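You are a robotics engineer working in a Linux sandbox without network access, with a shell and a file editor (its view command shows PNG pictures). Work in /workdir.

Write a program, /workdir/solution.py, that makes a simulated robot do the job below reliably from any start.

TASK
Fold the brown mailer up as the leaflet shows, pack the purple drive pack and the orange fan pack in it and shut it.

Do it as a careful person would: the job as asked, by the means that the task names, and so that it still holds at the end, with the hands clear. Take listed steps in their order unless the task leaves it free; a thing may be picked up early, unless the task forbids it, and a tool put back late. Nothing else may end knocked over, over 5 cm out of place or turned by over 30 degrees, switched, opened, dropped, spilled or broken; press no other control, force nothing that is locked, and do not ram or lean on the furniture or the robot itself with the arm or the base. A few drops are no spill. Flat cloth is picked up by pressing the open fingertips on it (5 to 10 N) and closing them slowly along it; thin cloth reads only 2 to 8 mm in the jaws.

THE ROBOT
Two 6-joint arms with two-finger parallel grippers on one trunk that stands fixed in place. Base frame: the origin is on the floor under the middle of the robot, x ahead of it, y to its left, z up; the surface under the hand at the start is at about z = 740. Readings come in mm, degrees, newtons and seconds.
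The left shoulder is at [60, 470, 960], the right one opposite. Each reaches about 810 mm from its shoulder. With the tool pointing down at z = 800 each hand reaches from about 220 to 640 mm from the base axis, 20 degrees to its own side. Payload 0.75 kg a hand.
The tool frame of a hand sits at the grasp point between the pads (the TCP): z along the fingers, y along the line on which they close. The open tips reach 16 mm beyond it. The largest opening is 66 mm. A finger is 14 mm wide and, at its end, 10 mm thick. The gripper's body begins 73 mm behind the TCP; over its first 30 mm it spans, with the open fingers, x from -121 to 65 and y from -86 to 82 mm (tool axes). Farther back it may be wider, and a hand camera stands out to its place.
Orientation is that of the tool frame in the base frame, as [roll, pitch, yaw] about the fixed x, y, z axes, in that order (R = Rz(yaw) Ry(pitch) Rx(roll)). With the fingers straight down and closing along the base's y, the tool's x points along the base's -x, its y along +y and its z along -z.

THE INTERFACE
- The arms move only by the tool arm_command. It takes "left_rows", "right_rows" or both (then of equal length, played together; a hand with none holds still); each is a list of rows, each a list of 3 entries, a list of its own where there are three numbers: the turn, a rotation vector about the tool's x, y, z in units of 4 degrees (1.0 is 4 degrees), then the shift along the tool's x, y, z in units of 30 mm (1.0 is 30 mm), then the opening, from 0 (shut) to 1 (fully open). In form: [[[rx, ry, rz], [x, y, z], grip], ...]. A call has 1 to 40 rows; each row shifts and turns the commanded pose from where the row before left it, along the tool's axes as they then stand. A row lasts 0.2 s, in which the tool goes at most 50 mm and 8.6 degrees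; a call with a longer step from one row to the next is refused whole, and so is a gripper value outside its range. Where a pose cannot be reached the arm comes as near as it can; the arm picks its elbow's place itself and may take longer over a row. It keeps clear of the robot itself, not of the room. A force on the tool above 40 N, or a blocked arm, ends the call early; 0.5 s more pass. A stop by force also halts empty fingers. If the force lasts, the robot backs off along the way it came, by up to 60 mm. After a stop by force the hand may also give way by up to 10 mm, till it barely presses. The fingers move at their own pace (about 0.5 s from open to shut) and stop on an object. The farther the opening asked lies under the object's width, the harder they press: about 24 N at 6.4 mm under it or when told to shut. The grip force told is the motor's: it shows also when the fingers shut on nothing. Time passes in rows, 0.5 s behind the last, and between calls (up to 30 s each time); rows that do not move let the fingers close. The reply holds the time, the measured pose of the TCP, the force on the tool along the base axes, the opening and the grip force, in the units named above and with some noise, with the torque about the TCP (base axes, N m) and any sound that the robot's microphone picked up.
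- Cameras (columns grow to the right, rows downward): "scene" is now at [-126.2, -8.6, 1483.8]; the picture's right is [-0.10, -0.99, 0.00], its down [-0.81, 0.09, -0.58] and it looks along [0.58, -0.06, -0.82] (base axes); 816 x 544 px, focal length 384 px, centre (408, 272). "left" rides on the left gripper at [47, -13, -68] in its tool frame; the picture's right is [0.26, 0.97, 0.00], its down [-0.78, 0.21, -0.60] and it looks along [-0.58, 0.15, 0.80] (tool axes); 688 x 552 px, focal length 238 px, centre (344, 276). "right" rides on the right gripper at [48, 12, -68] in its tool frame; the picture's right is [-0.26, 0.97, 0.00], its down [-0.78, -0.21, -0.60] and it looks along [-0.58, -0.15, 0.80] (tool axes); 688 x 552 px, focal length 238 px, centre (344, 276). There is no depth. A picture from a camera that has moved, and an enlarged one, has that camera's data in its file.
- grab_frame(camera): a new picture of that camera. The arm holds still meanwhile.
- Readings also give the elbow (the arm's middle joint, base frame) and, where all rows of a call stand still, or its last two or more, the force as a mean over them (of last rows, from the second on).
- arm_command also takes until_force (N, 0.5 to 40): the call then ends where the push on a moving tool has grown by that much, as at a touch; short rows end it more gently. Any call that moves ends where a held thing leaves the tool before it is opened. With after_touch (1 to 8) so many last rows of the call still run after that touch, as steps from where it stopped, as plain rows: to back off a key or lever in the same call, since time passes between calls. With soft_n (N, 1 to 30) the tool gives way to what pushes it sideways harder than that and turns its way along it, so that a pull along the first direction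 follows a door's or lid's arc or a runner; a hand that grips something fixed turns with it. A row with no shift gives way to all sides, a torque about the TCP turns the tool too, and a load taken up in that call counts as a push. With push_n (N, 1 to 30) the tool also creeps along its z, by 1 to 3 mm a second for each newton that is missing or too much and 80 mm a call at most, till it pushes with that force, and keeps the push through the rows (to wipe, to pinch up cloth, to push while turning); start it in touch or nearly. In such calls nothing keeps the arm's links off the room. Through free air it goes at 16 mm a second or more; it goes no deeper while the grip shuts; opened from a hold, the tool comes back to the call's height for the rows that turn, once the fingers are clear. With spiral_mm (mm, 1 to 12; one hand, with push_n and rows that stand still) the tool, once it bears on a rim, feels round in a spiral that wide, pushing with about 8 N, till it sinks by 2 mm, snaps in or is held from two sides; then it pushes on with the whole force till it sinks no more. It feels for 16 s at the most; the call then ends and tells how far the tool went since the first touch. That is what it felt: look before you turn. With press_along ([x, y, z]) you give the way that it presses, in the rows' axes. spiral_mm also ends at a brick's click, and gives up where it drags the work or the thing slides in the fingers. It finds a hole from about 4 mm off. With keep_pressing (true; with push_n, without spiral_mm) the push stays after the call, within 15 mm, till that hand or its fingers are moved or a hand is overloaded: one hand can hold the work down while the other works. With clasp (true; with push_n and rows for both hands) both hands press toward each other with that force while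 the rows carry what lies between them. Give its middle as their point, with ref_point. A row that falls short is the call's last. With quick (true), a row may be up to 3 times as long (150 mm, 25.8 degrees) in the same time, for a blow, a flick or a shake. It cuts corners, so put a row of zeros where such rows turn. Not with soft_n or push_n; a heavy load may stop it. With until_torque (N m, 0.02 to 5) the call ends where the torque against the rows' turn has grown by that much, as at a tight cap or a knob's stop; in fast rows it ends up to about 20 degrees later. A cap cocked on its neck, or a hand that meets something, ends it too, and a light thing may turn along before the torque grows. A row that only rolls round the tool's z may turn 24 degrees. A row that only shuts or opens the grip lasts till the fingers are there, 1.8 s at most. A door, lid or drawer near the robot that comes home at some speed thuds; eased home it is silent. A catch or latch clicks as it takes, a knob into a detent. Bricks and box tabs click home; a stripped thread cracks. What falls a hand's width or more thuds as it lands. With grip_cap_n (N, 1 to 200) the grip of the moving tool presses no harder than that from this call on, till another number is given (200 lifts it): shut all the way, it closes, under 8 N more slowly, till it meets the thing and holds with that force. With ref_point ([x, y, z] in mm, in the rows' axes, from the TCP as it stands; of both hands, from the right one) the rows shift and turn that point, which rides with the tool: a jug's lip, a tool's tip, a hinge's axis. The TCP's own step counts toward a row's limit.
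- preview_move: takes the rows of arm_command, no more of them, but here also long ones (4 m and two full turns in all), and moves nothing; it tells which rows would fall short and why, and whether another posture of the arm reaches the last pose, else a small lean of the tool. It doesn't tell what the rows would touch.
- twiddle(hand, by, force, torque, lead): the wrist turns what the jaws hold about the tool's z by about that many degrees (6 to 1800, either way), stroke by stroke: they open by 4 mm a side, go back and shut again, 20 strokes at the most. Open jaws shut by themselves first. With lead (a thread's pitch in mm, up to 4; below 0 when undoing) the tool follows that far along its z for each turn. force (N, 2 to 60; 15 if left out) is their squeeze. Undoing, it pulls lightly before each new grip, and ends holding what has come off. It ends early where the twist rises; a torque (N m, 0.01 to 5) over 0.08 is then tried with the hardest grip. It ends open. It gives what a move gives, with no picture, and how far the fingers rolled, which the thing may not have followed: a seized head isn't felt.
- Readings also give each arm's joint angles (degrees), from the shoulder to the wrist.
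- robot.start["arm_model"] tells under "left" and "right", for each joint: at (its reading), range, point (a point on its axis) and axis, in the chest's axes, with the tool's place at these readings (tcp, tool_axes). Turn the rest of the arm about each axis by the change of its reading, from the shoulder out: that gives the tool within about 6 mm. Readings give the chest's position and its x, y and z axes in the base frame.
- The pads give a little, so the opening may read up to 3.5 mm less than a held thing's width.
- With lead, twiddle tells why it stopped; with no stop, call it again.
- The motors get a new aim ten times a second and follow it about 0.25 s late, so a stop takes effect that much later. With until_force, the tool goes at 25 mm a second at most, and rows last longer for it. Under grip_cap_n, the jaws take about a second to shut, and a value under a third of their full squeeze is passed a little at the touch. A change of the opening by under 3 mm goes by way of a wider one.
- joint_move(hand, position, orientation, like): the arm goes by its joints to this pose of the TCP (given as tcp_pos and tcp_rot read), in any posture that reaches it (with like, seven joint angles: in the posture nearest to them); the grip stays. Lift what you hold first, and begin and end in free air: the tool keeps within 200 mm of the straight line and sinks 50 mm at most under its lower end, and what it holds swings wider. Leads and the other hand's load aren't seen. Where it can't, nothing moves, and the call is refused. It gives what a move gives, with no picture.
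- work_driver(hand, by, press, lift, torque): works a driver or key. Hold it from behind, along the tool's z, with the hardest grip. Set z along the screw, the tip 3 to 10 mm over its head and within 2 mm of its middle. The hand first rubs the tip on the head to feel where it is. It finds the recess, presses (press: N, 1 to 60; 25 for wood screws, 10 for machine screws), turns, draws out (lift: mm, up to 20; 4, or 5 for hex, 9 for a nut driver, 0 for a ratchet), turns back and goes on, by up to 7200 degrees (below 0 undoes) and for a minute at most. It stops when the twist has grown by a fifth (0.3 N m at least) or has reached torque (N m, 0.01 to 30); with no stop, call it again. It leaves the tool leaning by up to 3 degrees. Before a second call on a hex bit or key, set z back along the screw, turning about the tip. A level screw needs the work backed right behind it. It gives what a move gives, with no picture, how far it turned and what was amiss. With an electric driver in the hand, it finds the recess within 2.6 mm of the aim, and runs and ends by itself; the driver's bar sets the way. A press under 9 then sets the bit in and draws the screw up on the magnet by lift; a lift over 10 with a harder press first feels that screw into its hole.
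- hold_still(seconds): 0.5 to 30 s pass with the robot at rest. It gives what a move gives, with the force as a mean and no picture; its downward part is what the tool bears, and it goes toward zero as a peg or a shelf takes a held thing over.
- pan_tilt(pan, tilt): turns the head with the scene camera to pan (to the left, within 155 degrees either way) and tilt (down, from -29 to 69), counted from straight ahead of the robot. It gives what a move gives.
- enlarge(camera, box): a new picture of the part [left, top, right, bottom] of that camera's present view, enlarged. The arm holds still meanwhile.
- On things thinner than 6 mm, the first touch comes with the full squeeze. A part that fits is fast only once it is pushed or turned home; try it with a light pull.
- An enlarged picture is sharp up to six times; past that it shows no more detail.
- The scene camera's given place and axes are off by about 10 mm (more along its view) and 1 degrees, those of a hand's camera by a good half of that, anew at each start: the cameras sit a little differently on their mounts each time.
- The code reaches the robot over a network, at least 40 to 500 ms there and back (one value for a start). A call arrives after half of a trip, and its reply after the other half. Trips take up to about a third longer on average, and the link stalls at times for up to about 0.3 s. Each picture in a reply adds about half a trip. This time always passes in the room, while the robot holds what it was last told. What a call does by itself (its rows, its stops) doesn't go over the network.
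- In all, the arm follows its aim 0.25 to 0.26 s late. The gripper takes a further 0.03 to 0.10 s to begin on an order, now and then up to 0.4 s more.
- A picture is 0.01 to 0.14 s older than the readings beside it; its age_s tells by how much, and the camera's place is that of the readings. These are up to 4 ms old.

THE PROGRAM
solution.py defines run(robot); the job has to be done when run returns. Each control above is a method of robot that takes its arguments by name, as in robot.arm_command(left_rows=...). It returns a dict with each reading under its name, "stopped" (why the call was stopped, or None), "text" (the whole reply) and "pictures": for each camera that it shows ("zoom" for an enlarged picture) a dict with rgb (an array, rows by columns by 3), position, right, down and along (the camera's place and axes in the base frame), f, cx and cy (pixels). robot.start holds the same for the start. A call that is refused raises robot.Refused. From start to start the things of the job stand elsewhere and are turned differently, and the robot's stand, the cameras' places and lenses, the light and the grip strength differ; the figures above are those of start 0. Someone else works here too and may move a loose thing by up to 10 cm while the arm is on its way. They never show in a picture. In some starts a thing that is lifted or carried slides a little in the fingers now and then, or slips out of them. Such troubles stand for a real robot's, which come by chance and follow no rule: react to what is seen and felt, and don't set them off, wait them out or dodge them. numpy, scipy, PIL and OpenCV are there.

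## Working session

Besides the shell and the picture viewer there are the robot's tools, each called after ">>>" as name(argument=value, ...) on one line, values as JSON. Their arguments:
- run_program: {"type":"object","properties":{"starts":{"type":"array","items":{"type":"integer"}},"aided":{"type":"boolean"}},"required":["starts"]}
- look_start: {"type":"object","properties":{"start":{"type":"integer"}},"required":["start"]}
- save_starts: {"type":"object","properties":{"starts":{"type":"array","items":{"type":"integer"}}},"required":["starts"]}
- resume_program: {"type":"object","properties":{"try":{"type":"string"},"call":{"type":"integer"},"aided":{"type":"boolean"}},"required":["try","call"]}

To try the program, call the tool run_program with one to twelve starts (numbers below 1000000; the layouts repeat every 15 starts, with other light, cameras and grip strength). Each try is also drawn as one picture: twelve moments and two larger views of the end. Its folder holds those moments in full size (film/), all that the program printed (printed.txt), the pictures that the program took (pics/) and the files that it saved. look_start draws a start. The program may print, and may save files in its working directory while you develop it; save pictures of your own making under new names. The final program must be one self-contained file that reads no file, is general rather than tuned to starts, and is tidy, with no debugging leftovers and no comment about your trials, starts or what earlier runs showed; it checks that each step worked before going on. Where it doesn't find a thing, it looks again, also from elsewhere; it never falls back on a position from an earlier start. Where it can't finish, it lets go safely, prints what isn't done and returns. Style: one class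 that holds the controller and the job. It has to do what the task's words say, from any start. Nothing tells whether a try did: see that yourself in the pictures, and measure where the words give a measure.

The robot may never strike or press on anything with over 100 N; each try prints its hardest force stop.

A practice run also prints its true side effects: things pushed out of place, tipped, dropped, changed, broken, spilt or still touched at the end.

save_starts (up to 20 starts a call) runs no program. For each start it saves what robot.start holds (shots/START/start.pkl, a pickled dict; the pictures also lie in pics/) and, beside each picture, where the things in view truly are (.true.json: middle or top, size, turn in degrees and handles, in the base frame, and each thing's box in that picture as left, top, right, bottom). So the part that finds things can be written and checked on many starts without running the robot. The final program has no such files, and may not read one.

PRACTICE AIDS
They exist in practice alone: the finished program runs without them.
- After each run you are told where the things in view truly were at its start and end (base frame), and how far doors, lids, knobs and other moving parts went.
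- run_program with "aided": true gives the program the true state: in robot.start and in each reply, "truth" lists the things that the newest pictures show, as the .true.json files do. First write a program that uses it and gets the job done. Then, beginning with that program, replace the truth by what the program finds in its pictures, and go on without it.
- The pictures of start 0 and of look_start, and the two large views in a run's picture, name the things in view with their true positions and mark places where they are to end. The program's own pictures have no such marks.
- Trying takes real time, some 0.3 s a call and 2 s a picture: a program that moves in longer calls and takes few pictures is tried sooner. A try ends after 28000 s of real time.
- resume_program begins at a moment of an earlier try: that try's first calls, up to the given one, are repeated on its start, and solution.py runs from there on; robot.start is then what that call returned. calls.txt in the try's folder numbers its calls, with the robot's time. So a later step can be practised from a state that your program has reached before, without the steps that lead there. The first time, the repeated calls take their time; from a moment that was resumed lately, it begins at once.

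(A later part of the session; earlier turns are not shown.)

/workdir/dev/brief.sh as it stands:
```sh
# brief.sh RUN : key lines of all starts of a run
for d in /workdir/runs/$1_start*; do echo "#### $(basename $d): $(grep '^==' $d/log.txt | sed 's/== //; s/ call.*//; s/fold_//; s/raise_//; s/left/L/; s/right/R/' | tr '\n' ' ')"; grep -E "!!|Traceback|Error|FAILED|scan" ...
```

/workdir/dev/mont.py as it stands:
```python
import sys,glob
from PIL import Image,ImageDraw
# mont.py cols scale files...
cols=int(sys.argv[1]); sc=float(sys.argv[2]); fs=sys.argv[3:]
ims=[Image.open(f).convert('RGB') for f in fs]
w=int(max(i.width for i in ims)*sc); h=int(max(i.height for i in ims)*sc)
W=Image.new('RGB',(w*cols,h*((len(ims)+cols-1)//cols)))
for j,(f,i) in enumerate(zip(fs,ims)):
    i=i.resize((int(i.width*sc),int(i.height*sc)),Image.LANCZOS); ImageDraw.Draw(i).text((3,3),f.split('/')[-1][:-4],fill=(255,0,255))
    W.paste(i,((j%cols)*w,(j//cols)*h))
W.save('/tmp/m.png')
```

>>> run_program(starts=[0,4,9,1,2,5], aided=true)

```text
start 0: the program ran to its end; ended at 2059 s after 680 calls; force stops 0; side effects: none; picture: runs/054_start0/film.png
truly, at the start (base frame, mm): brown mailer middle [398.0, 115.0, 741.0], turned -60.0 degrees; purple drive pack middle [505.0, 321.0, 750.0], turned -168.0 degrees; brown mailer inside top [402.0, 117.0, 742.0], turned -60.0 degrees; orange fan pack middle [310.0, -160.0, 748.0], turned 126.0 degrees; brown mailer right front ear middle [391.0, -22.0, 741.0], turned to -0.0 degrees (shut 90.0, open 0.0); brown mailer front wall middle [332.0, 77.0, 741.0], turned to -0.0 degrees (shut 90.0, open 0.0); blue processor pack middle [395.0, -180.0, 748.0], turned -94.0 degrees; brown mailer right outer wall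 middle [460.0, 7.0, 741.0], turned to -0.0 degrees (shut 90.0, open 0.0); brown mailer right wall top middle [475.0, -19.0, 741.0], turned to -0.0 degrees (shut 90.0, open 0.0); brown mailer right inner wall middle [490.0, -45.0, 741.0], turned to -0.0 degrees (shut 90.0, open 0.0); brown mailer left front ear middle [277.0, 176.0, 741.0], turned to -0.0 degrees (shut 90.0, open 0.0); black adapter pack middle [473.0, -166.0, 748.0], turned -85.0 degrees; brown mailer left wall top middle [322.0, 248.0, 741.0], turned to 0.0 degrees (shut 90.0, open 0.0); brown mailer left outer wall middle [337.0, 222.0, 741.0], turned to -0.0 degrees (shut 90.0, open 0.0); brown mailer left inner wall middle [307.0, 274.0, 741.0], turned to 0.0 degrees (shut 90.0, open 0.0); brown mailer left back ear middle [406.0, 251.0, 741.0], turned to 0.0 degrees (shut 90.0, open 0.0)
truly, at the end (base frame, mm): brown mailer middle [408.0, 111.0, 741.0], turned -100.0 degrees; purple drive pack middle [415.0, 139.0, 750.0], turned 80.0 degrees; brown mailer inside top [412.0, 111.0, 742.0], turned -100.0 degrees; orange fan pack middle [403.0, 57.0, 750.0], turned -8.0 degrees; thumb nut middle [386.0, -399.0, 766.0], turned -90.0 degrees; thumb nut middle [386.0, -363.0, 766.0], turned -90.0 degrees; thumb nut middle [386.0, -435.0, 766.0], turned -90.0 degrees; thumb nut middle [386.0, -327.0, 766.0], turned -90.0 degrees; new processor middle [386.0, -492.0, 758.0], turned -87.0 degrees; green memory pack middle [436.0, 395.0, 748.0], turned -4.0 degrees; white fan plug middle [478.0, -340.0, 758.0], turned -90.0 degrees; brown mailer left lid wing middle [426.0, 198.0, 817.0], turned to 88.5 degrees (shut 90.0, open 0.0); finned heatsink middle [486.0, -455.0, 758.0], turned -94.0 degrees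; brown mailer left wall top middle [424.0, 204.0, 797.0], turned to 89.5 degrees (shut 90.0, open 0.0); brown mailer left outer wall middle [425.0, 206.0, 769.0], turned to 89.5 degrees (shut 90.0, open 0.0); brown mailer left inner wall middle [424.0, 201.0, 770.0], turned to 89.8 degrees (shut 90.0, open 0.0)
truly, parts that move: brown mailer right front ear turns from 90 (shut) to 0 (open) degrees: -0 at the start, -20.1 to 146.2 on the way, 89.4 at the end; brown mailer front wall turns from 90 (shut) to 0 (open) degrees: -0 at the start, -0.1 to 146.1 on the way, 90.4 at the end; brown mailer right outer wall turns from 90 (shut) to 0 (open) degrees: -0 at the start, -0.2 to 90.4 on the way, 89.5 at the end; brown mailer right wall top turns from 90 (shut) to 0 (open) degrees: -0 at the start, -0 to 91.3 on the way, 89.3 at the end; brown mailer right inner wall turns from 90 (shut) to 0 (open) degrees: -0 at the start, -0 to 108.2 on the way, 89.5 at the end; brown mailer left front ear turns from 90 (shut) to 0 (open) degrees: -0 at the start, -20.1 to 144.8 on the way, 89.4 at the end; brown mailer left wall top turns from 90 (shut) to 0 (open) degrees: 0 at the start, 0 to 100.4 on the way, 89.5 at the end; brown mailer left outer wall turns from 90 (shut) to 0 (open) degrees: -0 at the start, -0.1 to 89.9 on the way, 89.5 at the end
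Not done: shutting the lid. Stopped because the lid does not stay shut.

start 4: the program ran to its end; ended at 1435 s after 501 calls; force stops 0; side effects: none; picture: runs/054_start4/film.png
truly, at the start (base frame, mm): brown mailer middle [321.0, 50.0, 741.0], turned -59.0 degrees; purple drive pack middle [455.0, 234.0, 750.0], turned -167.0 degrees; brown mailer inside top [324.0, 52.0, 742.0], turned -59.0 degrees; orange fan pack middle [280.0, -191.0, 748.0], turned 160.0 degrees; brown mailer left lid wing middle [397.0, 221.0, 741.0], turned to -0.0 degrees (shut 90.0, open 0.0); brown mailer left back ear middle [327.0, 187.0, 741.0], turned to 0.0 degrees (shut 90.0, open 0.0); brown mailer right front ear middle [315.0, -86.0, 741.0], turned to -0.0 degrees (shut 90.0, open 0.0); brown mailer back wall middle [387.0, 89.0, 741.0], turned to -0.0 degrees (shut 90.0, open 0.0); brown mailer right outer wall middle [384.0, -56.0, 741.0], turned to -0.0 degrees (shut 90.0, open 0.0); brown mailer lid middle [451.0, 128.0, 741.0], turned to -0.0 degrees (shut 90.0, open 0.0); brown mailer right wall top middle [399.0, -82.0, 741.0], turned to -0.0 degrees (shut 90.0, open 0.0); brown mailer right inner wall middle [415.0, -108.0, 741.0], turned to -0.0 degrees (shut 90.0, open 0.0); brown mailer left outer wall middle [257.0, 157.0, 741.0], turned to 0.0 degrees (shut 90.0, open 0.0); brown mailer left wall top middle [242.0, 183.0, 741.0], turned to -0.0 degrees (shut 90.0, open 0.0); brown mailer tuck flap middle [514.0, 165.0, 741.0], turned to -0.0 degrees (shut 90.0, open 0.0); brown mailer left inner wall middle [227.0, 209.0, 741.0], turned to -0.0 degrees (shut 90.0, open 0.0)
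truly, at the end (base frame, mm): brown mailer middle [372.0, 46.0, 741.0], turned -94.0 degrees; purple drive pack middle [376.0, 76.0, 750.0], turned 86.0 degrees; brown mailer inside top [376.0, 45.0, 742.0], turned -94.0 degrees; orange fan pack middle [373.0, -7.0, 750.0], turned -89.0 degrees; thumb nut middle [336.0, -427.0, 766.0], turned -90.0 degrees; thumb nut middle [336.0, -463.0, 766.0], turned -90.0 degrees; thumb nut middle [336.0, -499.0, 766.0], turned -90.0 degrees; white fan plug middle [428.0, -440.0, 758.0], turned -90.0 degrees; green memory pack middle [265.0, 310.0, 748.0], turned 2.0 degrees; blue processor pack middle [364.0, -303.0, 748.0], turned -116.0 degrees; thumb nut middle [336.0, -535.0, 766.0], turned -90.0 degrees; fan lead middle [496.0, -465.0, 759.0]; finned heatsink middle [436.0, -555.0, 758.0], turned -94.0 degrees; new processor middle [336.0, -592.0, 758.0], turned -87.0 degrees; brown mailer left wall top middle [379.0, 139.0, 797.0], turned to 90.2 degrees (shut 90.0, open 0.0); brown mailer left front ear middle [349.0, 141.0, 769.0], turned to 89.4 degrees (shut 90.0, open 0.0)
truly, parts that move: brown mailer left lid wing turns from 90 (shut) to 0 (open) degrees: -0 at the start, -23.9 to 157.5 on the way, 93.9 at the end; brown mailer left back ear turns from 90 (shut) to 0 (open) degrees: 0 at the start, -9.4 to 159.7 on the way, 89.4 at the end; brown mailer right front ear turns from 90 (shut) to 0 (open) degrees: -0 at the start, -17.1 to 141.1 on the way, 89.4 at the end; brown mailer back wall turns from 90 (shut) to 0 (open) degrees: -0 at the start, -0 to 145.1 on the way, 91.4 at the end; brown mailer right outer wall turns from 90 (shut) to 0 (open) degrees: -0 at the start, -0.1 to 90.4 on the way, 89.5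 at the end; brown mailer lid turns from 90 (shut) to 0 (open) degrees: -0 at the start, -42.7 to 91.2 on the way, 90.8 at the end; brown mailer right wall top turns from 90 (shut) to 0 (open) degrees: -0 at the start, -0 to 99.5 on the way, 93.1 at the end; brown mailer right inner wall turns from 90 (shut) to 0 (open) degrees: -0 at the start, -0 to 108.1 on the way, 86.1 at the end
The mailer is folded, packed and shut.

start 9: the program ran to its end; ended at 529 s after 181 calls; force stops 0; side effects: none; picture: runs/054_start9/film.png
truly, at the start (base frame, mm): brown mailer middle [379.0, 54.0, 741.0], turned -112.0 degrees; purple drive pack middle [608.0, 269.0, 748.0], turned 136.0 degrees; brown mailer inside top [383.0, 52.0, 742.0], turned -112.0 degrees; orange fan pack middle [352.0, -252.0, 748.0], turned -55.0 degrees; brown mailer right wall top middle [320.0, -89.0, 741.0], turned to -0.0 degrees (shut 90.0, open 0.0); brown mailer right inner wall middle [309.0, -116.0, 741.0], turned to -0.0 degrees (shut 90.0, open 0.0); brown mailer right outer wall middle [332.0, -61.0, 741.0], turned to -0.0 degrees (shut 90.0, open 0.0); brown mailer right back ear middle [404.0, -81.0, 741.0], turned to 0.0 degrees (shut 90.0, open 0.0); brown mailer right front ear middle [266.0, -24.0, 741.0], turned to -0.0 degrees (shut 90.0, open 0.0); brown mailer right lid wing middle [479.0, -105.0, 741.0], turned to 0.0 degrees (shut 90.0, open 0.0); blue processor pack middle [477.0, -211.0, 748.0], turned -106.0 degrees; brown mailer back wall middle [450.0, 24.0, 741.0], turned to -0.0 degrees (shut 90.0, open 0.0); brown mailer left front ear middle [354.0, 188.0, 741.0], turned to -0.0 degrees (shut 90.0, open 0.0); brown mailer left outer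 wall middle [426.0, 168.0, 741.0], turned to -0.0 degrees (shut 90.0, open 0.0); brown mailer left wall top middle [438.0, 196.0, 741.0], turned to -0.0 degrees (shut 90.0, open 0.0); brown mailer front wall middle [309.0, 83.0, 741.0], turned to 0.0 degrees (shut 90.0, open 0.0)
truly, at the end (base frame, mm): brown mailer middle [353.0, 35.0, 741.0], turned -88.0 degrees; purple drive pack middle [608.0, 269.0, 748.0], turned 136.0 degrees; brown mailer inside top [357.0, 35.0, 742.0], turned -88.0 degrees; orange fan pack middle [352.0, -252.0, 748.0], turned -55.0 degrees; thumb nut middle [436.0, -377.0, 766.0], turned -90.0 degrees; thumb nut middle [436.0, -413.0, 766.0], turned -90.0 degrees; thumb nut middle [436.0, -449.0, 766.0], turned -90.0 degrees; thumb nut middle [436.0, -485.0, 766.0], turned -90.0 degrees; green memory pack middle [447.0, 370.0, 748.0], turned 33.0 degrees; new processor middle [436.0, -542.0, 758.0], turned -87.0 degrees; white fan plug middle [528.0, -390.0, 758.0], turned -90.0 degrees; brown mailer left inner wall middle [347.0, 219.0, 741.0], turned to -0.0 degrees (shut 90.0, open 0.0); brown mailer left lid wing middle [444.0, 146.0, 834.0], turned to 0.6 degrees (shut 90.0, open 0.0); brown mailer left wall top middle [348.0, 189.0, 741.0], turned to -0.0 degrees (shut 90.0, open 0.0); finned heatsink middle [536.0, -505.0, 758.0], turned -94.0 degrees; blue processor pack middle [477.0, -211.0, 748.0], turned -106.0 degrees
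truly, parts that move: brown mailer right wall top turns from 90 (shut) to 0 (open) degrees: -0 at the start, -0 to 0.3 on the way, 0.3 at the end; brown mailer right inner wall turns from 90 (shut) to 0 (open) degrees: -0 at the start, -0 to 0.2 on the way, 0.1 at the end; brown mailer right outer wall turns from 90 (shut) to 0 (open) degrees: -0 at the start, -0 to 4.2 on the way, 3.5 at the end; brown mailer right back ear turns from 90 (shut) to 0 (open) degrees: 0 at the start, -1.1 to 170.4 on the way, 101.3 at the end; brown mailer right front ear turns from 90 (shut) to 0 (open) degrees: -0 at the start, -22.1 to 0.1 on the way, -6.9 at the end; brown mailer right lid wing turns from 90 (shut) to 0 (open) degrees: 0 at the start, 0 to 0.3 on the way, 0.3 at the end; brown mailer back wall turns from 90 (shut) to 0 (open) degrees: -0 at the start, -0.1 to 141.4 on the way, 62 at the end; brown mailer left front ear turns from 90 (shut) to 0 (open) degrees: -0 at the start, -22.1 to -0 on the way, -9.6 at the end
Not done: folding in the ears; latching the side walls; packing; folding the wings and the tuck; shutting the lid. Stopped because the mailer does not look as it should.

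start 1: the program ran to its end; ended at 1451 s after 525 calls; force stops 0; side effects: none; picture: runs/054_start1/film.png
truly, at the start (base frame, mm): brown mailer middle [330.0, -18.0, 741.0], turned -76.0 degrees; purple drive pack middle [476.0, 219.0, 748.0], turned -8.0 degrees; brown mailer inside top [334.0, -17.0, 742.0], turned -76.0 degrees; orange fan pack middle [300.0, -320.0, 748.0], turned -124.0 degrees; brown mailer left wall top middle [294.0, 132.0, 741.0], turned to -0.0 degrees (shut 90.0, open 0.0); brown mailer left inner wall middle [287.0, 160.0, 741.0], turned to -0.0 degrees (shut 90.0, open 0.0); brown mailer left outer wall middle [301.0, 102.0, 741.0], turned to -0.0 degrees (shut 90.0, open 0.0); brown mailer left back ear middle [376.0, 111.0, 741.0], turned to 0.0 degrees (shut 90.0, open 0.0); green memory pack middle [317.0, 235.0, 748.0], turned 24.0 degrees; brown mailer right inner wall middle [374.0, -197.0, 741.0], turned to -0.0 degrees (shut 90.0, open 0.0); brown mailer right wall top middle [367.0, -168.0, 741.0], turned to -0.0 degrees (shut 90.0, open 0.0); brown mailer left front ear middle [231.0, 75.0, 741.0], turned to -0.0 degrees (shut 90.0, open 0.0); blue processor pack middle [387.0, -343.0, 748.0], turned -88.0 degrees; brown mailer right outer wall middle [360.0, -139.0, 741.0], turned to -0.0 degrees (shut 90.0, open 0.0); brown mailer left lid wing middle [453.0, 123.0, 741.0], turned to 0.0 degrees (shut 90.0, open 0.0); brown mailer right front ear middle [285.0, -147.0, 741.0], turned to -0.0 degrees (shut 90.0, open 0.0)
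truly, at the end (base frame, mm): brown mailer middle [379.0, -27.0, 741.0], turned -95.0 degrees; purple drive pack middle [476.0, 219.0, 748.0], turned -8.0 degrees; brown mailer inside top [383.0, -28.0, 742.0], turned -95.0 degrees; orange fan pack middle [300.0, -320.0, 748.0], turned -124.0 degrees; thumb nut middle [386.0, -477.0, 766.0], turned -90.0 degrees; blue processor pack middle [387.0, -343.0, 748.0], turned -88.0 degrees; thumb nut middle [386.0, -513.0, 766.0], turned -90.0 degrees; thumb nut middle [386.0, -549.0, 766.0], turned -90.0 degrees; green memory pack middle [317.0, 235.0, 748.0], turned 24.0 degrees; white fan plug middle [478.0, -490.0, 758.0], turned -90.0 degrees; brown mailer right inner wall middle [368.0, -151.0, 806.0], turned to 33.9 degrees (shut 90.0, open 0.0); thumb nut middle [386.0, -585.0, 766.0], turned -90.0 degrees; brown mailer right lid wing middle [436.0, -141.0, 841.0], turned to -0.1 degrees (shut 90.0, open 0.0); brown mailer right wall top middle [366.0, -165.0, 780.0], turned to 45.7 degrees (shut 90.0, open 0.0); black adapter pack middle [527.0, -281.0, 748.0], turned -99.0 degrees; brown mailer right outer wall middle [368.0, -144.0, 760.0], turned to 41.0 degrees (shut 90.0, open 0.0)
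truly, parts that move: brown mailer left wall top turns from 90 (shut) to 0 (open) degrees: -0 at the start, -0 to 93.6 on the way, 88.5 at the end; brown mailer left inner wall turns from 90 (shut) to 0 (open) degrees: -0 at the start, -0 to 108.9 on the way, 90.7 at the end; brown mailer left outer wall turns from 90 (shut) to 0 (open) degrees: -0 at the start, -0 to 89.8 on the way, 89.5 at the end; brown mailer left back ear turns from 90 (shut) to 0 (open) degrees: 0 at the start, -1.1 to 160.7 on the way, 89.4 at the end; brown mailer right inner wall turns from 90 (shut) to 0 (open) degrees: -0 at the start, -0 to 62.2 on the way, 33.9 at the end; brown mailer right wall top turns from 90 (shut) to 0 (open) degrees: -0 at the start, -0 to 84.7 on the way, 45.7 at the end; brown mailer left front ear turns from 90 (shut) to 0 (open) degrees: -0 at the start, -18.3 to 143.7 on the way, 89.4 at the end; brown mailer right outer wall turns from 90 (shut) to 0 (open) degrees: -0 at the start, -0 to 85.6 on the way, 41 at the end
Not done: latching the side walls; packing; folding the wings and the tuck; shutting the lid. Stopped because the right outer fold stands at 39 degrees.

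start 2: the program ran to its end; ended at 1660 s after 522 calls; force stops 0; side effects: none; picture: runs/054_start2/film.png
truly, at the start (base frame, mm): brown mailer middle [334.0, 105.0, 741.0], turned -100.0 degrees; purple drive pack middle [562.0, 411.0, 748.0], turned -141.0 degrees; brown mailer inside top [338.0, 105.0, 742.0], turned -100.0 degrees; orange fan pack middle [324.0, -240.0, 748.0], turned 175.0 degrees; green memory pack middle [363.0, 379.0, 748.0], turned 15.0 degrees; brown mailer left inner wall middle [366.0, 286.0, 741.0], turned to -0.0 degrees (shut 90.0, open 0.0); brown mailer right back ear middle [388.0, -20.0, 741.0], turned to 0.0 degrees (shut 90.0, open 0.0); brown mailer right outer wall middle [313.0, -17.0, 741.0], turned to -0.0 degrees (shut 90.0, open 0.0); brown mailer right wall top middle [307.0, -47.0, 741.0], turned to -0.0 degrees (shut 90.0, open 0.0); brown mailer right inner wall middle [302.0, -76.0, 741.0], turned to -0.0 degrees (shut 90.0, open 0.0); brown mailer left wall top middle [361.0, 257.0, 741.0], turned to -0.0 degrees (shut 90.0, open 0.0); brown mailer right lid wing middle [466.0, -28.0, 741.0], turned to 0.0 degrees (shut 90.0, open 0.0); brown mailer right front ear middle [241.0, 6.0, 741.0], turned to -0.0 degrees (shut 90.0, open 0.0); brown mailer left outer wall middle [356.0, 227.0, 741.0], turned to -0.0 degrees (shut 90.0, open 0.0); brown mailer back wall middle [410.0, 92.0, 741.0], turned to -0.0 degrees (shut 90.0, open 0.0); brown mailer left back ear middle [428.0, 205.0, 741.0], turned to 0.0 degrees (shut 90.0, open 0.0)
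truly, at the end (base frame, mm): brown mailer middle [408.0, 72.0, 741.0], turned -93.0 degrees; purple drive pack middle [411.0, 102.0, 750.0], turned 88.0 degrees; brown mailer inside top [412.0, 72.0, 742.0], turned -93.0 degrees; orange fan pack middle [410.0, 18.0, 750.0], turned -87.0 degrees; thumb nut middle [386.0, -399.0, 766.0], turned -90.0 degrees; thumb nut middle [386.0, -363.0, 766.0], turned -90.0 degrees; thumb nut middle [386.0, -435.0, 766.0], turned -90.0 degrees; thumb nut middle [386.0, -327.0, 766.0], turned -90.0 degrees; green memory pack middle [363.0, 379.0, 748.0], turned 15.0 degrees; new processor middle [386.0, -492.0, 758.0], turned -87.0 degrees; white fan plug middle [478.0, -340.0, 758.0], turned -90.0 degrees; finned heatsink middle [486.0, -455.0, 758.0], turned -94.0 degrees; brown mailer left wall top middle [414.0, 166.0, 797.0], turned to 94.3 degrees (shut 90.0, open 0.0); blue processor pack middle [419.0, -207.0, 748.0], turned -114.0 degrees; fan lead middle [546.0, -364.0, 759.0]; brown mailer left outer wall middle [414.0, 168.0, 769.0], turned to 89.5 degrees (shut 90.0, open 0.0)
truly, parts that move: brown mailer left inner wall turns from 90 (shut) to 0 (open) degrees: -0 at the start, -0 to 107.9 on the way, 85 at the end; brown mailer right back ear turns from 90 (shut) to 0 (open) degrees: 0 at the start, -1.1 to 160.1 on the way, 90 at the end; brown mailer right outer wall turns from 90 (shut) to 0 (open) degrees: -0 at the start, -0 to 90.4 on the way, 89.5 at the end; brown mailer right wall top turns from 90 (shut) to 0 (open) degrees: -0 at the start, -0 to 96.4 on the way, 92.8 at the end; brown mailer right inner wall turns from 90 (shut) to 0 (open) degrees: -0 at the start, -0 to 108.9 on the way, 86.4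 at the end; brown mailer left wall top turns from 90 (shut) to 0 (open) degrees: -0 at the start, -0 to 100.1 on the way, 94.3 at the end; brown mailer right lid wing turns from 90 (shut) to 0 (open) degrees: 0 at the start, -11.4 to 156.6 on the way, 91.9 at the end; brown mailer right front ear turns from 90 (shut) to 0 (open) degrees: -0 at the start, -19.6 to 142.7 on the way, 89.4 at the end
The mailer is folded, packed and shut.

start 5: the program ran to its end; ended at 2042 s after 667 calls; force stops 0; side effects: none; picture: runs/054_start5/film.png
truly, at the start (base frame, mm): brown mailer middle [344.0, 103.0, 741.0], turned -113.0 degrees; purple drive pack middle [586.0, 373.0, 748.0], turned -157.0 degrees; brown mailer inside top [348.0, 101.0, 742.0], turned -113.0 degrees; orange fan pack middle [306.0, -236.0, 748.0], turned -116.0 degrees; brown mailer right outer wall middle [296.0, -11.0, 741.0], turned to -0.0 degrees (shut 90.0, open 0.0); brown mailer right wall top middle [284.0, -39.0, 741.0], turned to -0.0 degrees (shut 90.0, open 0.0); brown mailer right inner wall middle [273.0, -67.0, 741.0], turned to -0.0 degrees (shut 90.0, open 0.0); brown mailer left outer wall middle [392.0, 217.0, 741.0], turned to -0.0 degrees (shut 90.0, open 0.0); brown mailer left front ear middle [320.0, 237.0, 741.0], turned to -0.0 degrees (shut 90.0, open 0.0); brown mailer right front ear middle [231.0, 27.0, 741.0], turned to -0.0 degrees (shut 90.0, open 0.0); brown mailer right back ear middle [369.0, -31.0, 741.0], turned to 0.0 degrees (shut 90.0, open 0.0); brown mailer left wall top middle [404.0, 245.0, 741.0], turned to -0.0 degrees (shut 90.0, open 0.0); brown mailer left inner wall middle [415.0, 272.0, 741.0], turned to -0.0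 degrees (shut 90.0, open 0.0); brown mailer left back ear middle [457.0, 179.0, 741.0], turned to 0.0 degrees (shut 90.0, open 0.0); green memory pack middle [338.0, 344.0, 748.0], turned 12.0 degrees; brown mailer front wall middle [274.0, 133.0, 741.0], turned to 0.0 degrees (shut 90.0, open 0.0)
truly, at the end (base frame, mm): brown mailer middle [401.0, 91.0, 741.0], turned -98.0 degrees; purple drive pack middle [410.0, 119.0, 750.0], turned 83.0 degrees; brown mailer inside top [405.0, 90.0, 742.0], turned -98.0 degrees; orange fan pack middle [401.0, 38.0, 750.0], turned -4.0 degrees; thumb nut middle [386.0, -377.0, 766.0], turned -90.0 degrees; thumb nut middle [386.0, -413.0, 766.0], turned -90.0 degrees; thumb nut middle [386.0, -449.0, 766.0], turned -90.0 degrees; green memory pack middle [338.0, 344.0, 748.0], turned 12.0 degrees; thumb nut middle [386.0, -485.0, 766.0], turned -90.0 degrees; white fan plug middle [478.0, -390.0, 758.0], turned -90.0 degrees; brown mailer left lid wing middle [414.0, 177.0, 819.0], turned to 92.6 degrees (shut 90.0, open 0.0); blue processor pack middle [384.0, -258.0, 748.0], turned -92.0 degrees; new processor middle [386.0, -542.0, 758.0], turned -87.0 degrees; brown mailer left wall top middle [415.0, 184.0, 797.0], turned to 90.3 degrees (shut 90.0, open 0.0); finned heatsink middle [486.0, -505.0, 758.0], turned -94.0 degrees; brown mailer left outer wall middle [416.0, 186.0, 769.0], turned to 89.5 degrees (shut 90.0, open 0.0)
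truly, parts that move: brown mailer right outer wall turns from 90 (shut) to 0 (open) degrees: -0 at the start, -0 to 90.4 on the way, 89.5 at the end; brown mailer right wall top turns from 90 (shut) to 0 (open) degrees: -0 at the start, -24.5 to 92.1 on the way, 89.8 at the end; brown mailer right inner wall turns from 90 (shut) to 0 (open) degrees: -0 at the start, -0 to 108 on the way, 89.4 at the end; brown mailer left outer wall turns from 90 (shut) to 0 (open) degrees: -0 at the start, -0.1 to 89.9 on the way, 89.5 at the end; brown mailer left front ear turns from 90 (shut) to 0 (open) degrees: -0 at the start, -18 to 143.9 on the way, 89.4 at the end; brown mailer right front ear turns from 90 (shut) to 0 (open) degrees: -0 at the start, -18 to 140.6 on the way, 89.4 at the end; brown mailer right back ear turns from 90 (shut) to 0 (open) degrees: 0 at the start, -1.1 to 156.6 on the way, 89.4 at the end; brown mailer left wall top turns from 90 (shut) to 0 (open) degrees: -0 at the start, -0 to 98.5 on the way, 90.3 at the end
Not done: shutting the lid. Stopped because the lid does not stay shut.
```

```bash
cd /workdir; T=30 bash dev/brief.sh 054
```

```text
#### 054_start0: lay_out front_R back_L back_L+ ear_R_back ear_R_front ear_L_back ear_L_front side_L side_R pack_orange pack_purple crease_tuck_R wing_R wing_L lower_lid tuck_in tuck_in+ tuck_in++ tuck_in+++ tuck_in++++ tuck_in+++++ end 
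   !! Failed: 157 the left fingers missed the card
   !! moved 405 orange fan pack [366.0, 70.0, 750.0] [364.0, 66.0, 750.0]
   !! moved 415 orange fan pack [364.0, 66.0, 750.0] [365.0, 66.0, 754.0]
   !! moved 416 orange fan pack [365.0, 66.0, 754.0] [372.0, 41.0, 750.0]
   !! moved 427 orange fan pack [373.0, 40.0, 753.0] [376.0, 30.0, 752.0]
   !! moved 490 purple drive pack [380.0, 112.0, 750.0] [384.0, 111.0, 751.0]
   !! moved 490 orange fan pack [374.0, 32.0, 751.0] [378.0, 31.0, 752.0]
   !! moved 522 purple drive pack [384.0, 115.0, 750.0] [386.0, 119.0, 750.0]
   !! moved 522 orange fan pack [378.0, 34.0, 750.0] [379.0, 38.0, 750.0]
   scan lid 37 -> 42 tuck 69 -> 70
   scan lid 47 -> 48 tuck 115 -> 58
   !! Failed: 537 the tuck would come down outside the front wall
   scan lid 37 -> 42 tuck 69 -> 70
   scan lid 47 -> 48 tuck 115 -> 58
   !! Failed: 562 the tuck would come down outside the front wall
   scan lid 38 -> 42 tuck 69 -> 70
   scan lid 47 -> 48 tuck 115 -> 58
   !! Failed: 587 the tuck would come down outside the front wall
   scan lid 37 -> 36 tuck 69 -> 118
   !! 611 left hand out of reach, approached as far as the arm can: row 1 (row 1: the arm can't take that pose from this posture; short by 6
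   scan lid 47 -> 42 tuck 115 -> 118
   !! 615 left hand out of reach, approached as far as the arm can: row 2 (row 2: the arm can't take that pose from this posture; short by 5
   !! 616 left hand out of reach, approached as far as the arm can: row 1 (row 1: the arm can't take that pose from this posture; short by 7
   !! 617 left hand out of reach, approached as far as the arm can: row 1 (row 1: the arm can't take that pose from this posture; short by 6
   !! 618 left hand out of reach, approached as far as the arm can: row 1 (row 1: the arm can't take that pose from this posture; short by 6
   !! 620 left hand out of reach, approached as far as the arm can: row 1 (row 1: the arm can't take that pose from this posture; short by 6
   !! 625 left hand out of reach, approached as far as the arm can: row 3 (row 3: joint 4 at its end (1 is at the shoulder); short by 22.0 m
   scan lid 90 -> 54 tuck 90 -> 58
   !! 637 left hand out of reach, approached as far as the arm can: row 1 (row 1: the arm can't take that pose from this posture; short by 1
   !! 638 left hand out of reach, approached as far as the arm can: row 1 (row 1: the arm can't take that pose from this posture; short by 7
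#### 054_start1: lay_out front_L back_R ear_R_back ear_R_front ear_L_back ear_L_front side_L side_R side_R+ side_R++ side_R+++ end 
   !! Failed: 301 the right tab did not click home
   scan right outer 92 -> 0
   !! Failed: 376 the right tab did not click home
   scan right outer 92 -> 0
   !! Failed: 451 the right tab did not click home
   scan right outer 90 -> 0
   !! Failed: 507 the right fingers are caught on the side wall
   !! Failed: 521 the right outer fold stands at 39 degrees
#### 054_start2: lay_out front_R back_L ear_R_back ear_R_front ear_L_back ear_L_front side_L side_R pack_orange pack_purple crease_tuck_R wing_R wing_L lower_lid tuck_in tuck_in+ tuck_in++ tuck_in+++ end 
   !! moved 330 orange fan pack [381.0, 36.0, 753.0] [388.0, 10.0, 750.0]
   !! moved 392 purple drive pack [388.0, 92.0, 751.0] [394.0, 89.0, 750.0]
   !! moved 392 orange fan pack [388.0, 9.0, 752.0] [395.0, 6.0, 751.0]
   scan lid 36 -> 48 tuck 67 -> 58
   scan lid 47 -> 42 tuck 115 -> 70
   !! Failed: 430 the tuck would come down outside the front wall
   !! moved 431 purple drive pack [393.0, 92.0, 750.0] [408.0, 92.0, 750.0]
   !! moved 431 orange fan pack [394.0, 9.0, 750.0] [408.0, 9.0, 750.0]
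   scan lid 47 -> 42 tuck 115 -> 58
   !! Failed: 455 the tuck would come down outside the front wall
   scan lid 47 -> 48 tuck 115 -> 58
   !! Failed: 480 the tuck would come down outside the front wall
#### 054_start4: lay_out front_R back_L ear_R_back ear_R_front ear_L_back ear_L_front side_L side_R pack_orange pack_purple crease_tuck_R wing_R wing_L lower_lid tuck_in end 
   !! moved 381 orange fan pack [357.0, 17.0, 750.0] [358.0, 17.0, 754.0]
   !! moved 382 orange fan pack [358.0, 17.0, 754.0] [363.0, -11.0, 750.0]
   !! moved 445 purple drive pack [370.0, 72.0, 750.0] [375.0, 71.0, 750.0]
   !! moved 445 orange fan pack [365.0, -11.0, 751.0] [372.0, -12.0, 751.0]
   scan lid 36 -> 42 tuck 67 -> 58
   scan lid 90 -> 90 tuck 90 -> 46
#### 054_start5: lay_out front_R back_L back_L+ ear_R_back ear_R_front ear_L_back ear_L_front side_L side_R side_R+ pack_orange pack_purple crease_tuck_R wing_R wing_L lower_lid tuck_in tuck_in+ tuck_in++ tuck_in+++ tuck_in++++ tuck_in+++++ end 
   !! Failed: 105 the left fingers missed the card
   !! Failed: 317 the right fingers are caught on the side wall
   !! moved 410 orange fan pack [378.0, 50.0, 750.0] [379.0, 49.0, 754.0]
   !! moved 411 orange fan pack [379.0, 49.0, 754.0] [385.0, 25.0, 750.0]
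   !! moved 421 orange fan pack [385.0, 25.0, 750.0] [387.0, 24.0, 755.0]
   !! moved 423 orange fan pack [387.0, 21.0, 754.0] [388.0, 26.0, 750.0]
   !! moved 485 purple drive pack [401.0, 104.0, 750.0] [404.0, 101.0, 751.0]
   !! moved 485 orange fan pack [389.0, 24.0, 751.0] [395.0, 20.0, 752.0]
   scan lid 36 -> 42 tuck 69 -> 58
   !! 528 left hand out of reach, approached as far as the arm can: row 1 (row 1: the arm can't take that pose from this posture; short by 7
   !! 529 left hand out of reach, approached as far as the arm can: row 1 (row 1: the arm can't take that pose from this posture; short by 6
   !! 530 left hand out of reach, approached as far as the arm can: row 1 (row 1: the arm can't take that pose from this posture; short by 6
   scan lid 92 -> 66 tuck 90 -> 94
   !! 551 left hand out of reach, approached as far as the arm can: row 11 (row 11: the arm can't take that pose from this posture; short by
   !! 552 left hand out of reach, approached as far as the arm can: row 1 (row 1: the arm can't take that pose from this posture; short by 7
   !! 553 left hand out of reach, approached as far as the arm can: row 1 (row 1: the arm can't take that pose from this posture; short by 6
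   scan lid 47 -> 48 tuck 115 -> 106
   !! Failed: 554 the tuck would come down outside the front wall
   scan lid 40 -> 42 tuck 73 -> 58
   scan lid 47 -> 48 tuck 115 -> 82
   !! Failed: 579 the tuck would come down outside the front wall
   scan lid 40 -> 42 tuck 73 -> 58
   !! 608 left hand out of reach, approached as far as the arm can: row 1 (row 1: the arm can't take that pose from this posture; short by 6
   !! 609 left hand out of reach, approached as far as the arm can: row 1 (row 1: the arm can't take that pose from this posture; short by 6
   !! 610 left hand out of reach, approached as far as the arm can: row 1 (row 1: the arm can't take that pose from this posture; short by 6
   !! moved 612 purple drive pack [404.0, 114.0, 750.0] [414.0, 109.0, 750.0]
   !! moved 612 orange fan pack [397.0, 33.0, 750.0] [405.0, 28.0, 750.0]
   scan lid 90 -> 42 tuck 90 -> 70
   scan lid 47 -> 48 tuck 115 -> 106
   !! Failed: 626 the tuck would come down outside the front wall
#### 054_start9: lay_out front_R back_L back_L+ ear_R_back end 
   !! stop 107 stopped in row 6 (left hand): the held thing left the tool; the commanded pose is now the measured one
   scan right back ear 85 -> 104
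   !! Failed: 172 the mailer does not look as it should
```

```bash
cd /workdir; sed -n '/^== fold_wing_left/,/^== tuck_in++/p' runs/054_start0/log.txt | cut -c1-200 | head -110
```

```text
== fold_wing_left call 489 t=1455
   !! moved 490 purple drive pack [380.0, 112.0, 750.0] [384.0, 111.0, 751.0]
   !! moved 490 orange fan pack [374.0, 32.0, 751.0] [378.0, 31.0, 752.0]
#490 l[ 68  68 108] e[ 0.4 -0.6 -1.1] F[-2  0  0] w1.6 | base[1 1 2] 1 lid=-20
#491 l[ 68  68 108] e[ 0.5 -0.7 -0.9] F[-2  0  0] w39.6 | base[2 1 1] 1
#492 l[ 68 165 108] e[ 1.   1.  -0.2] F[-2  0  0] w39.6 | 
#498 v105 right 0.86/141 pose[376.7  83.1  -7.1] d[0.8 0.6 0.6] | base[1 0 1] 0 | EST Rw=86
#499 r[  0 -97  59] e[2.  1.1 1. ] F[1 0 2] w59.7 | 
#500 r[  0 -97  57] e[1.3 0.5 1.2] F[ 1 -2 19] w60.1 | base[1 0 1] 0 Ro=90
#504 v106 left 0.65/84 NOFIT pose[376.7  83.1  -7.1] d[0. 0. 0.] | base[1 1 1] 0 | EST Rw=86
#505 v107 scene 0.91/308 pose[379.9  81.8  -7.7] d[ 3.2 -1.3 -0.6] | base[-2  2  1] 1 | EST Rw=86
#505 v108 left 0.65/90 pose[380.6  81.1  -7.8] d[ 0.7 -0.7 -0. ] | base[-3  3  1] 1 | EST Rw=86
#506 l[ 92 124 101] e[-0.2  0.2  1. ] F[-3  0  0] w0.0 H[1 0 0][ 1 -2 16] | 
#507 l[ 56  42 113] e[ 0.2 -0.8  0.5] F[0 0 0] w22.0 | base[-4  3  1] 1 Lw=156
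#509 l[ 41  42 117] e[-0.4 -0.5 -0.8] F[ 2  0 -2] w65.9 | base[-4  3  1] 1 Lw=89
#510 l[ 41 125 117] e[-0.8 -0.3 -0.4] F[ 2  1 -1] w65.9 | base[-4  3  1] 1
#514 v109 scene 0.91/309 pose[380.4  82.9  -7.7] d[-0.2  1.8  0.1] | base[-4  2  1] 1 | EST Rw=86
== lower_lid call 514 t=1541
#517 l[ 82  10 137] e[-0.9 -0.8 -0.1] F[2 0 0] w0.0 | base[-4  3  1] 1 lid=-16
#518 l[-14  10  94] e[ 0.5 -0.3  1.2] F[ 1 -3  1] w0.0 | base[-4  3  1] 1 lid=63 tuck=72
#520 l[ 52  10 134] e[-2.6  1.6 -1.2] F[-2  2  0] w0.0 H[ 0 -2 -3][ 0 -3 12] | base[-4  4  1] 1 lid=37
   !! moved 522 purple drive pack [384.0, 115.0, 750.0] [386.0, 119.0, 750.0]
   !! moved 522 orange fan pack [378.0, 34.0, 750.0] [379.0, 38.0, 750.0]
#527 v110 right 0.82/166 pose[380.8  89.4  -7.8] d[ 0.4  6.6 -0.1] | base[-3  1  1] -0 | EST Rw=87
#528 r[  0 -97  58] e[1.9 1.3 2.7] F[-1  0  0] w59.8 | base[-3  1  1] 1
#529 r[  0 -98  57] e[ 1.3 -0.   1.8] F[ 0 -2 15] w59.8 | 
   scan lid 37 -> 42 tuck 69 -> 70
#530 v111 right 0.80/86 pose[380.4  90.   -8. ] d[-0.4  0.6 -0.2] | base[-3  1  1] 1 | EST Rw=88
   watch lid 38/36.7 tuck 70/71.7 holder [  1.8 -97.5  57.6]
== tuck_in call 530 t=1612
#533 l[-24 -15 122] e[ 0.4 -1.  -0.1] F[ 0 -1 -1] w49.6 H[1 0 1][ 0 0 14] | base[-3  1  1] 1 tuck=77
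#534 l[-23 -15 115] e[-1.  -1.1  0.5] F[0 1 1] w49.6 | base[-3  1  1] 1 lid=41 tuck=86
#535 l[-20 -15 108] e[-1.4 -1.   0. ] F[-1  2 -1] w47.2 | base[-3  1  1] -0 tuck=100
#536 l[-18 -15 100] e[ 0.7 -1.5  2.5] F[ 0 -1  0] w39.0 | base[-3  1  1] -0 tuck=112
   scan lid 47 -> 48 tuck 115 -> 58
#537 v112 right 0.83/83 pose[379.7  90.2  -8.2] d[-0.8  0.2 -0.2] | base[-2  1  1] 0 | EST tuck=58
   watch lid 44/42.5 tuck 58/112.3 holder [  2.6 -97.9  56.4]
   !! Failed: 537 the tuck would come down outside the front wall
#538 l[-17 -15 100] e[-0.9 -0.6  0.1] F[0 1 1] w65.8 | base[-1  1  1] 0 lid=48 tuck=100
#539 l[-27  -7 120] e[-0.3 -0.8  0.9] F[ 1 -1  0] w65.8 | base[-1  1  1] 0 lid=41 tuck=82
#540 l[-68  27 180] e[ 2.  -0.7  1.3] F[0 0 1] w65.8 | base[-1  2  1] 0 lid=37 tuck=72
#541 r[  2 -98  55] e[0.8 0.8 1.7] F[ 0 -2  4] w59.8 | base[-2  3  1] 1
#542 r[  2 -98  55] e[1.  0.6 0.8] F[-1 -2  0] w65.8 | base[-1  4  1] 1
#543 r[   2 -110   76] e[ 0.8 -1.3 -6.1] F[-1  0 -1] w65.8 | 
#544 r[   2 -159  139] e[-0.6  0.8 -2.8] F[1 2 0] w65.8 | 
#549 v113 scene 0.90/240 pose[382.7  92.1  -7.6] d[3.1 1.9 0.6] | base[-4  1  1] 1 | EST tuck=65 Rw=86
#552 v114 right 0.83/165 pose[382.3  93.2  -7.4] d[-0.5  1.1  0.2] | base[-3  0  1] 0 
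#553 r[  0 -97  58] e[1.6 0.2 1.9] F[0 0 0] w59.6 | base[-3  1  1] 0
#554 r[  0 -97  57] e[1.7 0.5 2.5] F[-1 -3 19] w59.6 | 
   scan lid 37 -> 42 tuck 69 -> 70
#555 v115 right 0.83/87 pose[381.7  93.5  -7.7] d[-0.6  0.3 -0.3] | base[-3  1  1] 1 
   watch lid 37/36.5 tuck 70/71.8 holder [  1.4 -97.6  56.7]
== tuck_in+ call 555 t=1683
#558 l[-23 -15 123] e[ 0.2 -1.6  1. ] F[ 1 -1 -1] w49.2 | base[-3  1  1] 1 tuck=75
#559 l[-23 -15 115] e[-1.3 -1.5  0.5] F[ 0  0 -1] w49.2 | base[-2  1  1] 1 lid=41 tuck=84
#560 l[-20 -15 108] e[-1.1 -1.4 -0.3] F[-2  0  0] w47.0 | base[-2  1  1] 1 tuck=100
#561 l[-18 -15 100] e[-0.7 -1.7  2.1] F[-1  1  0] w39.9 | base[-2  1  1] 1 lid=44 tuck=110
   scan lid 47 -> 48 tuck 115 -> 58
#562 v116 right 0.83/86 pose[380.9  93.6  -7.6] d[-0.8  0.2  0.1] | base[-1  1  1] 1 | EST tuck=58
   watch lid 45/44.0 tuck 58/110.1 holder [  2.  -97.7  55.8]
   !! Failed: 562 the tuck would come down outside the front wall
#563 l[-17 -15 100] e[-2.1 -1.9  1.2] F[-1  1  0] w65.9 | base[-1  1  1] 1 lid=49 tuck=98
#564 l[-27  -6 120] e[ 1.3 -0.7  1.8] F[ 1  0 -1] w65.9 | base[-1  1  1] 1 lid=41 tuck=82
#565 l[-67  27 180] e[ 1.4 -1.8  3.1] F[ 1 -1  1] w65.9 | base[-1  1  1] 1 lid=37 tuck=72
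#566 r[  0 -98  54] e[2.  0.7 2.3] F[-2 -2  3] w59.5 | base[-1  2  1] 1
#567 r[  0 -98  54] e[1.8 1.9 2.5] F[0 1 0] w64.3 | base[1 3 1] 1
#568 r[   0 -111   74] e[ 2.7  1.2 -1.7] F[ 2  2 -2] w64.3 | 
#569 r[   0 -160  137] e[ 2.1  0.5 -2.8] F[2 3 0] w64.3 | 
#574 v117 scene 0.91/234 pose[385.3  95.2  -7.1] d[4.4 1.5 0.5] | base[-3  1  1] 0 | EST tuck=65 Rw=88
#577 v118 right 0.84/167 pose[385.3  96.4  -7.1] d[0.  1.3 0.1] | base[-3  0  1] 0 
#578 r[  0 -97  58] e[0.  1.8 3.2] F[1 1 0] w59.5 | base[-3  1  1] 1
#579 r[  0 -98  57] e[0.5 0.5 2.3] F[ 1  0 11] w59.5 | 
   scan lid 38 -> 42 tuck 69 -> 70
#580 v119 right 0.84/87 pose[384.6  96.4  -7.3] d[-0.7 -0.  -0.3] | base[-3  1  1] 1 
   watch lid 37/37.0 tuck 70/71.9 holder [  1.2 -96.8  57.4]
== tuck_in++ call 580 t=1755
```

```bash
cd /workdir; cat dev/refit.py dev/off.py | head -70; python3 dev/mont.py 3 0.75 runs/054_start0/v111.jpg runs/054_start0/v112.jpg $(ls runs/054_start4/v*.jpg | tail -4)
```

```text
exec(open('/workdir/dev/off.py').read())
S=pickle.load(open('/workdir/shots/8/start.pkl','rb'))
def load(run,i):
    d=sorted(glob.glob(f'/workdir/runs/{run}*'))[-1]; v=pickle.load(open(d+'/views.pkl','rb'))[i]
    j=new(S); j.mounts=v['mounts']; j.x,j.P=v['x0'].copy(),v['P0'].copy()
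    w=j.prepare(dict(v,rgb=cv2.imread(d+f'/v{i:03d}.jpg')[:,:,::-1]),v['camera']); w['joints']=v['joints']
    return j,w
import sys,glob,pickle,time,numpy as np,cv2
np.set_printoptions(precision=1,suppress=True,linewidth=200)
src=''.join(open(f).read() for f in sorted(glob.glob('/workdir/src/*.py')))
open('/tmp/job_src.py','w').write(src); exec(compile(src,'/tmp/job_src.py','exec'))
def new(start):
    return MailerJob(type('R',(),dict(start=start)))
def draw(j,view,x=None,x0=None,txt=''):
    im=np.ascontiguousarray(view['rgb']).copy(); im[view['layers'][...,2]<.5,2]=90
    if x0 is not None:
        for p in j.edges(view,x0)['pixels']: cv2.circle(im,tuple(np.rint(p).astype(int)),1,(0,0,255),-1)
    e=j.edges(view,j.x if x is None else x)
    if len(e['pixels'])>1:
        s,f=j.strengths(view,e,8)
        for p,o,k,w in zip(e['pixels'],e['outline'],s[:,6:11].max(1),e['weight']):
            if w>0: cv2.circle(im,tuple(np.rint(p).astype(int)),2 if k>.5 else 1,((0,200,0) if o else (0,220,255)) if k>.5 else (255,0,0),-1)
    cv2.putText(im,txt,(5,im.shape[0]-10),0,.8,(255,255,0),2); return im
def sheet(ims,cols=3,sc=.6,f='/tmp/m.png'):
    w=int(816*sc); h=int(552*sc); W=np.zeros((h*((len(ims)+cols-1)//cols),w*cols,3),'u1')
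    for i,im in enumerate(ims):
        im=cv2.resize(im,None,fx=sc,fy=sc,interpolation=cv2.INTER_AREA)[:h,:w]; W[i//cols*h:i//cols*h+im.shape[0],i%cols*w:i%cols*w+im.shape[1]]=im
    cv2.imwrite(f,W[:,:,::-1])
```

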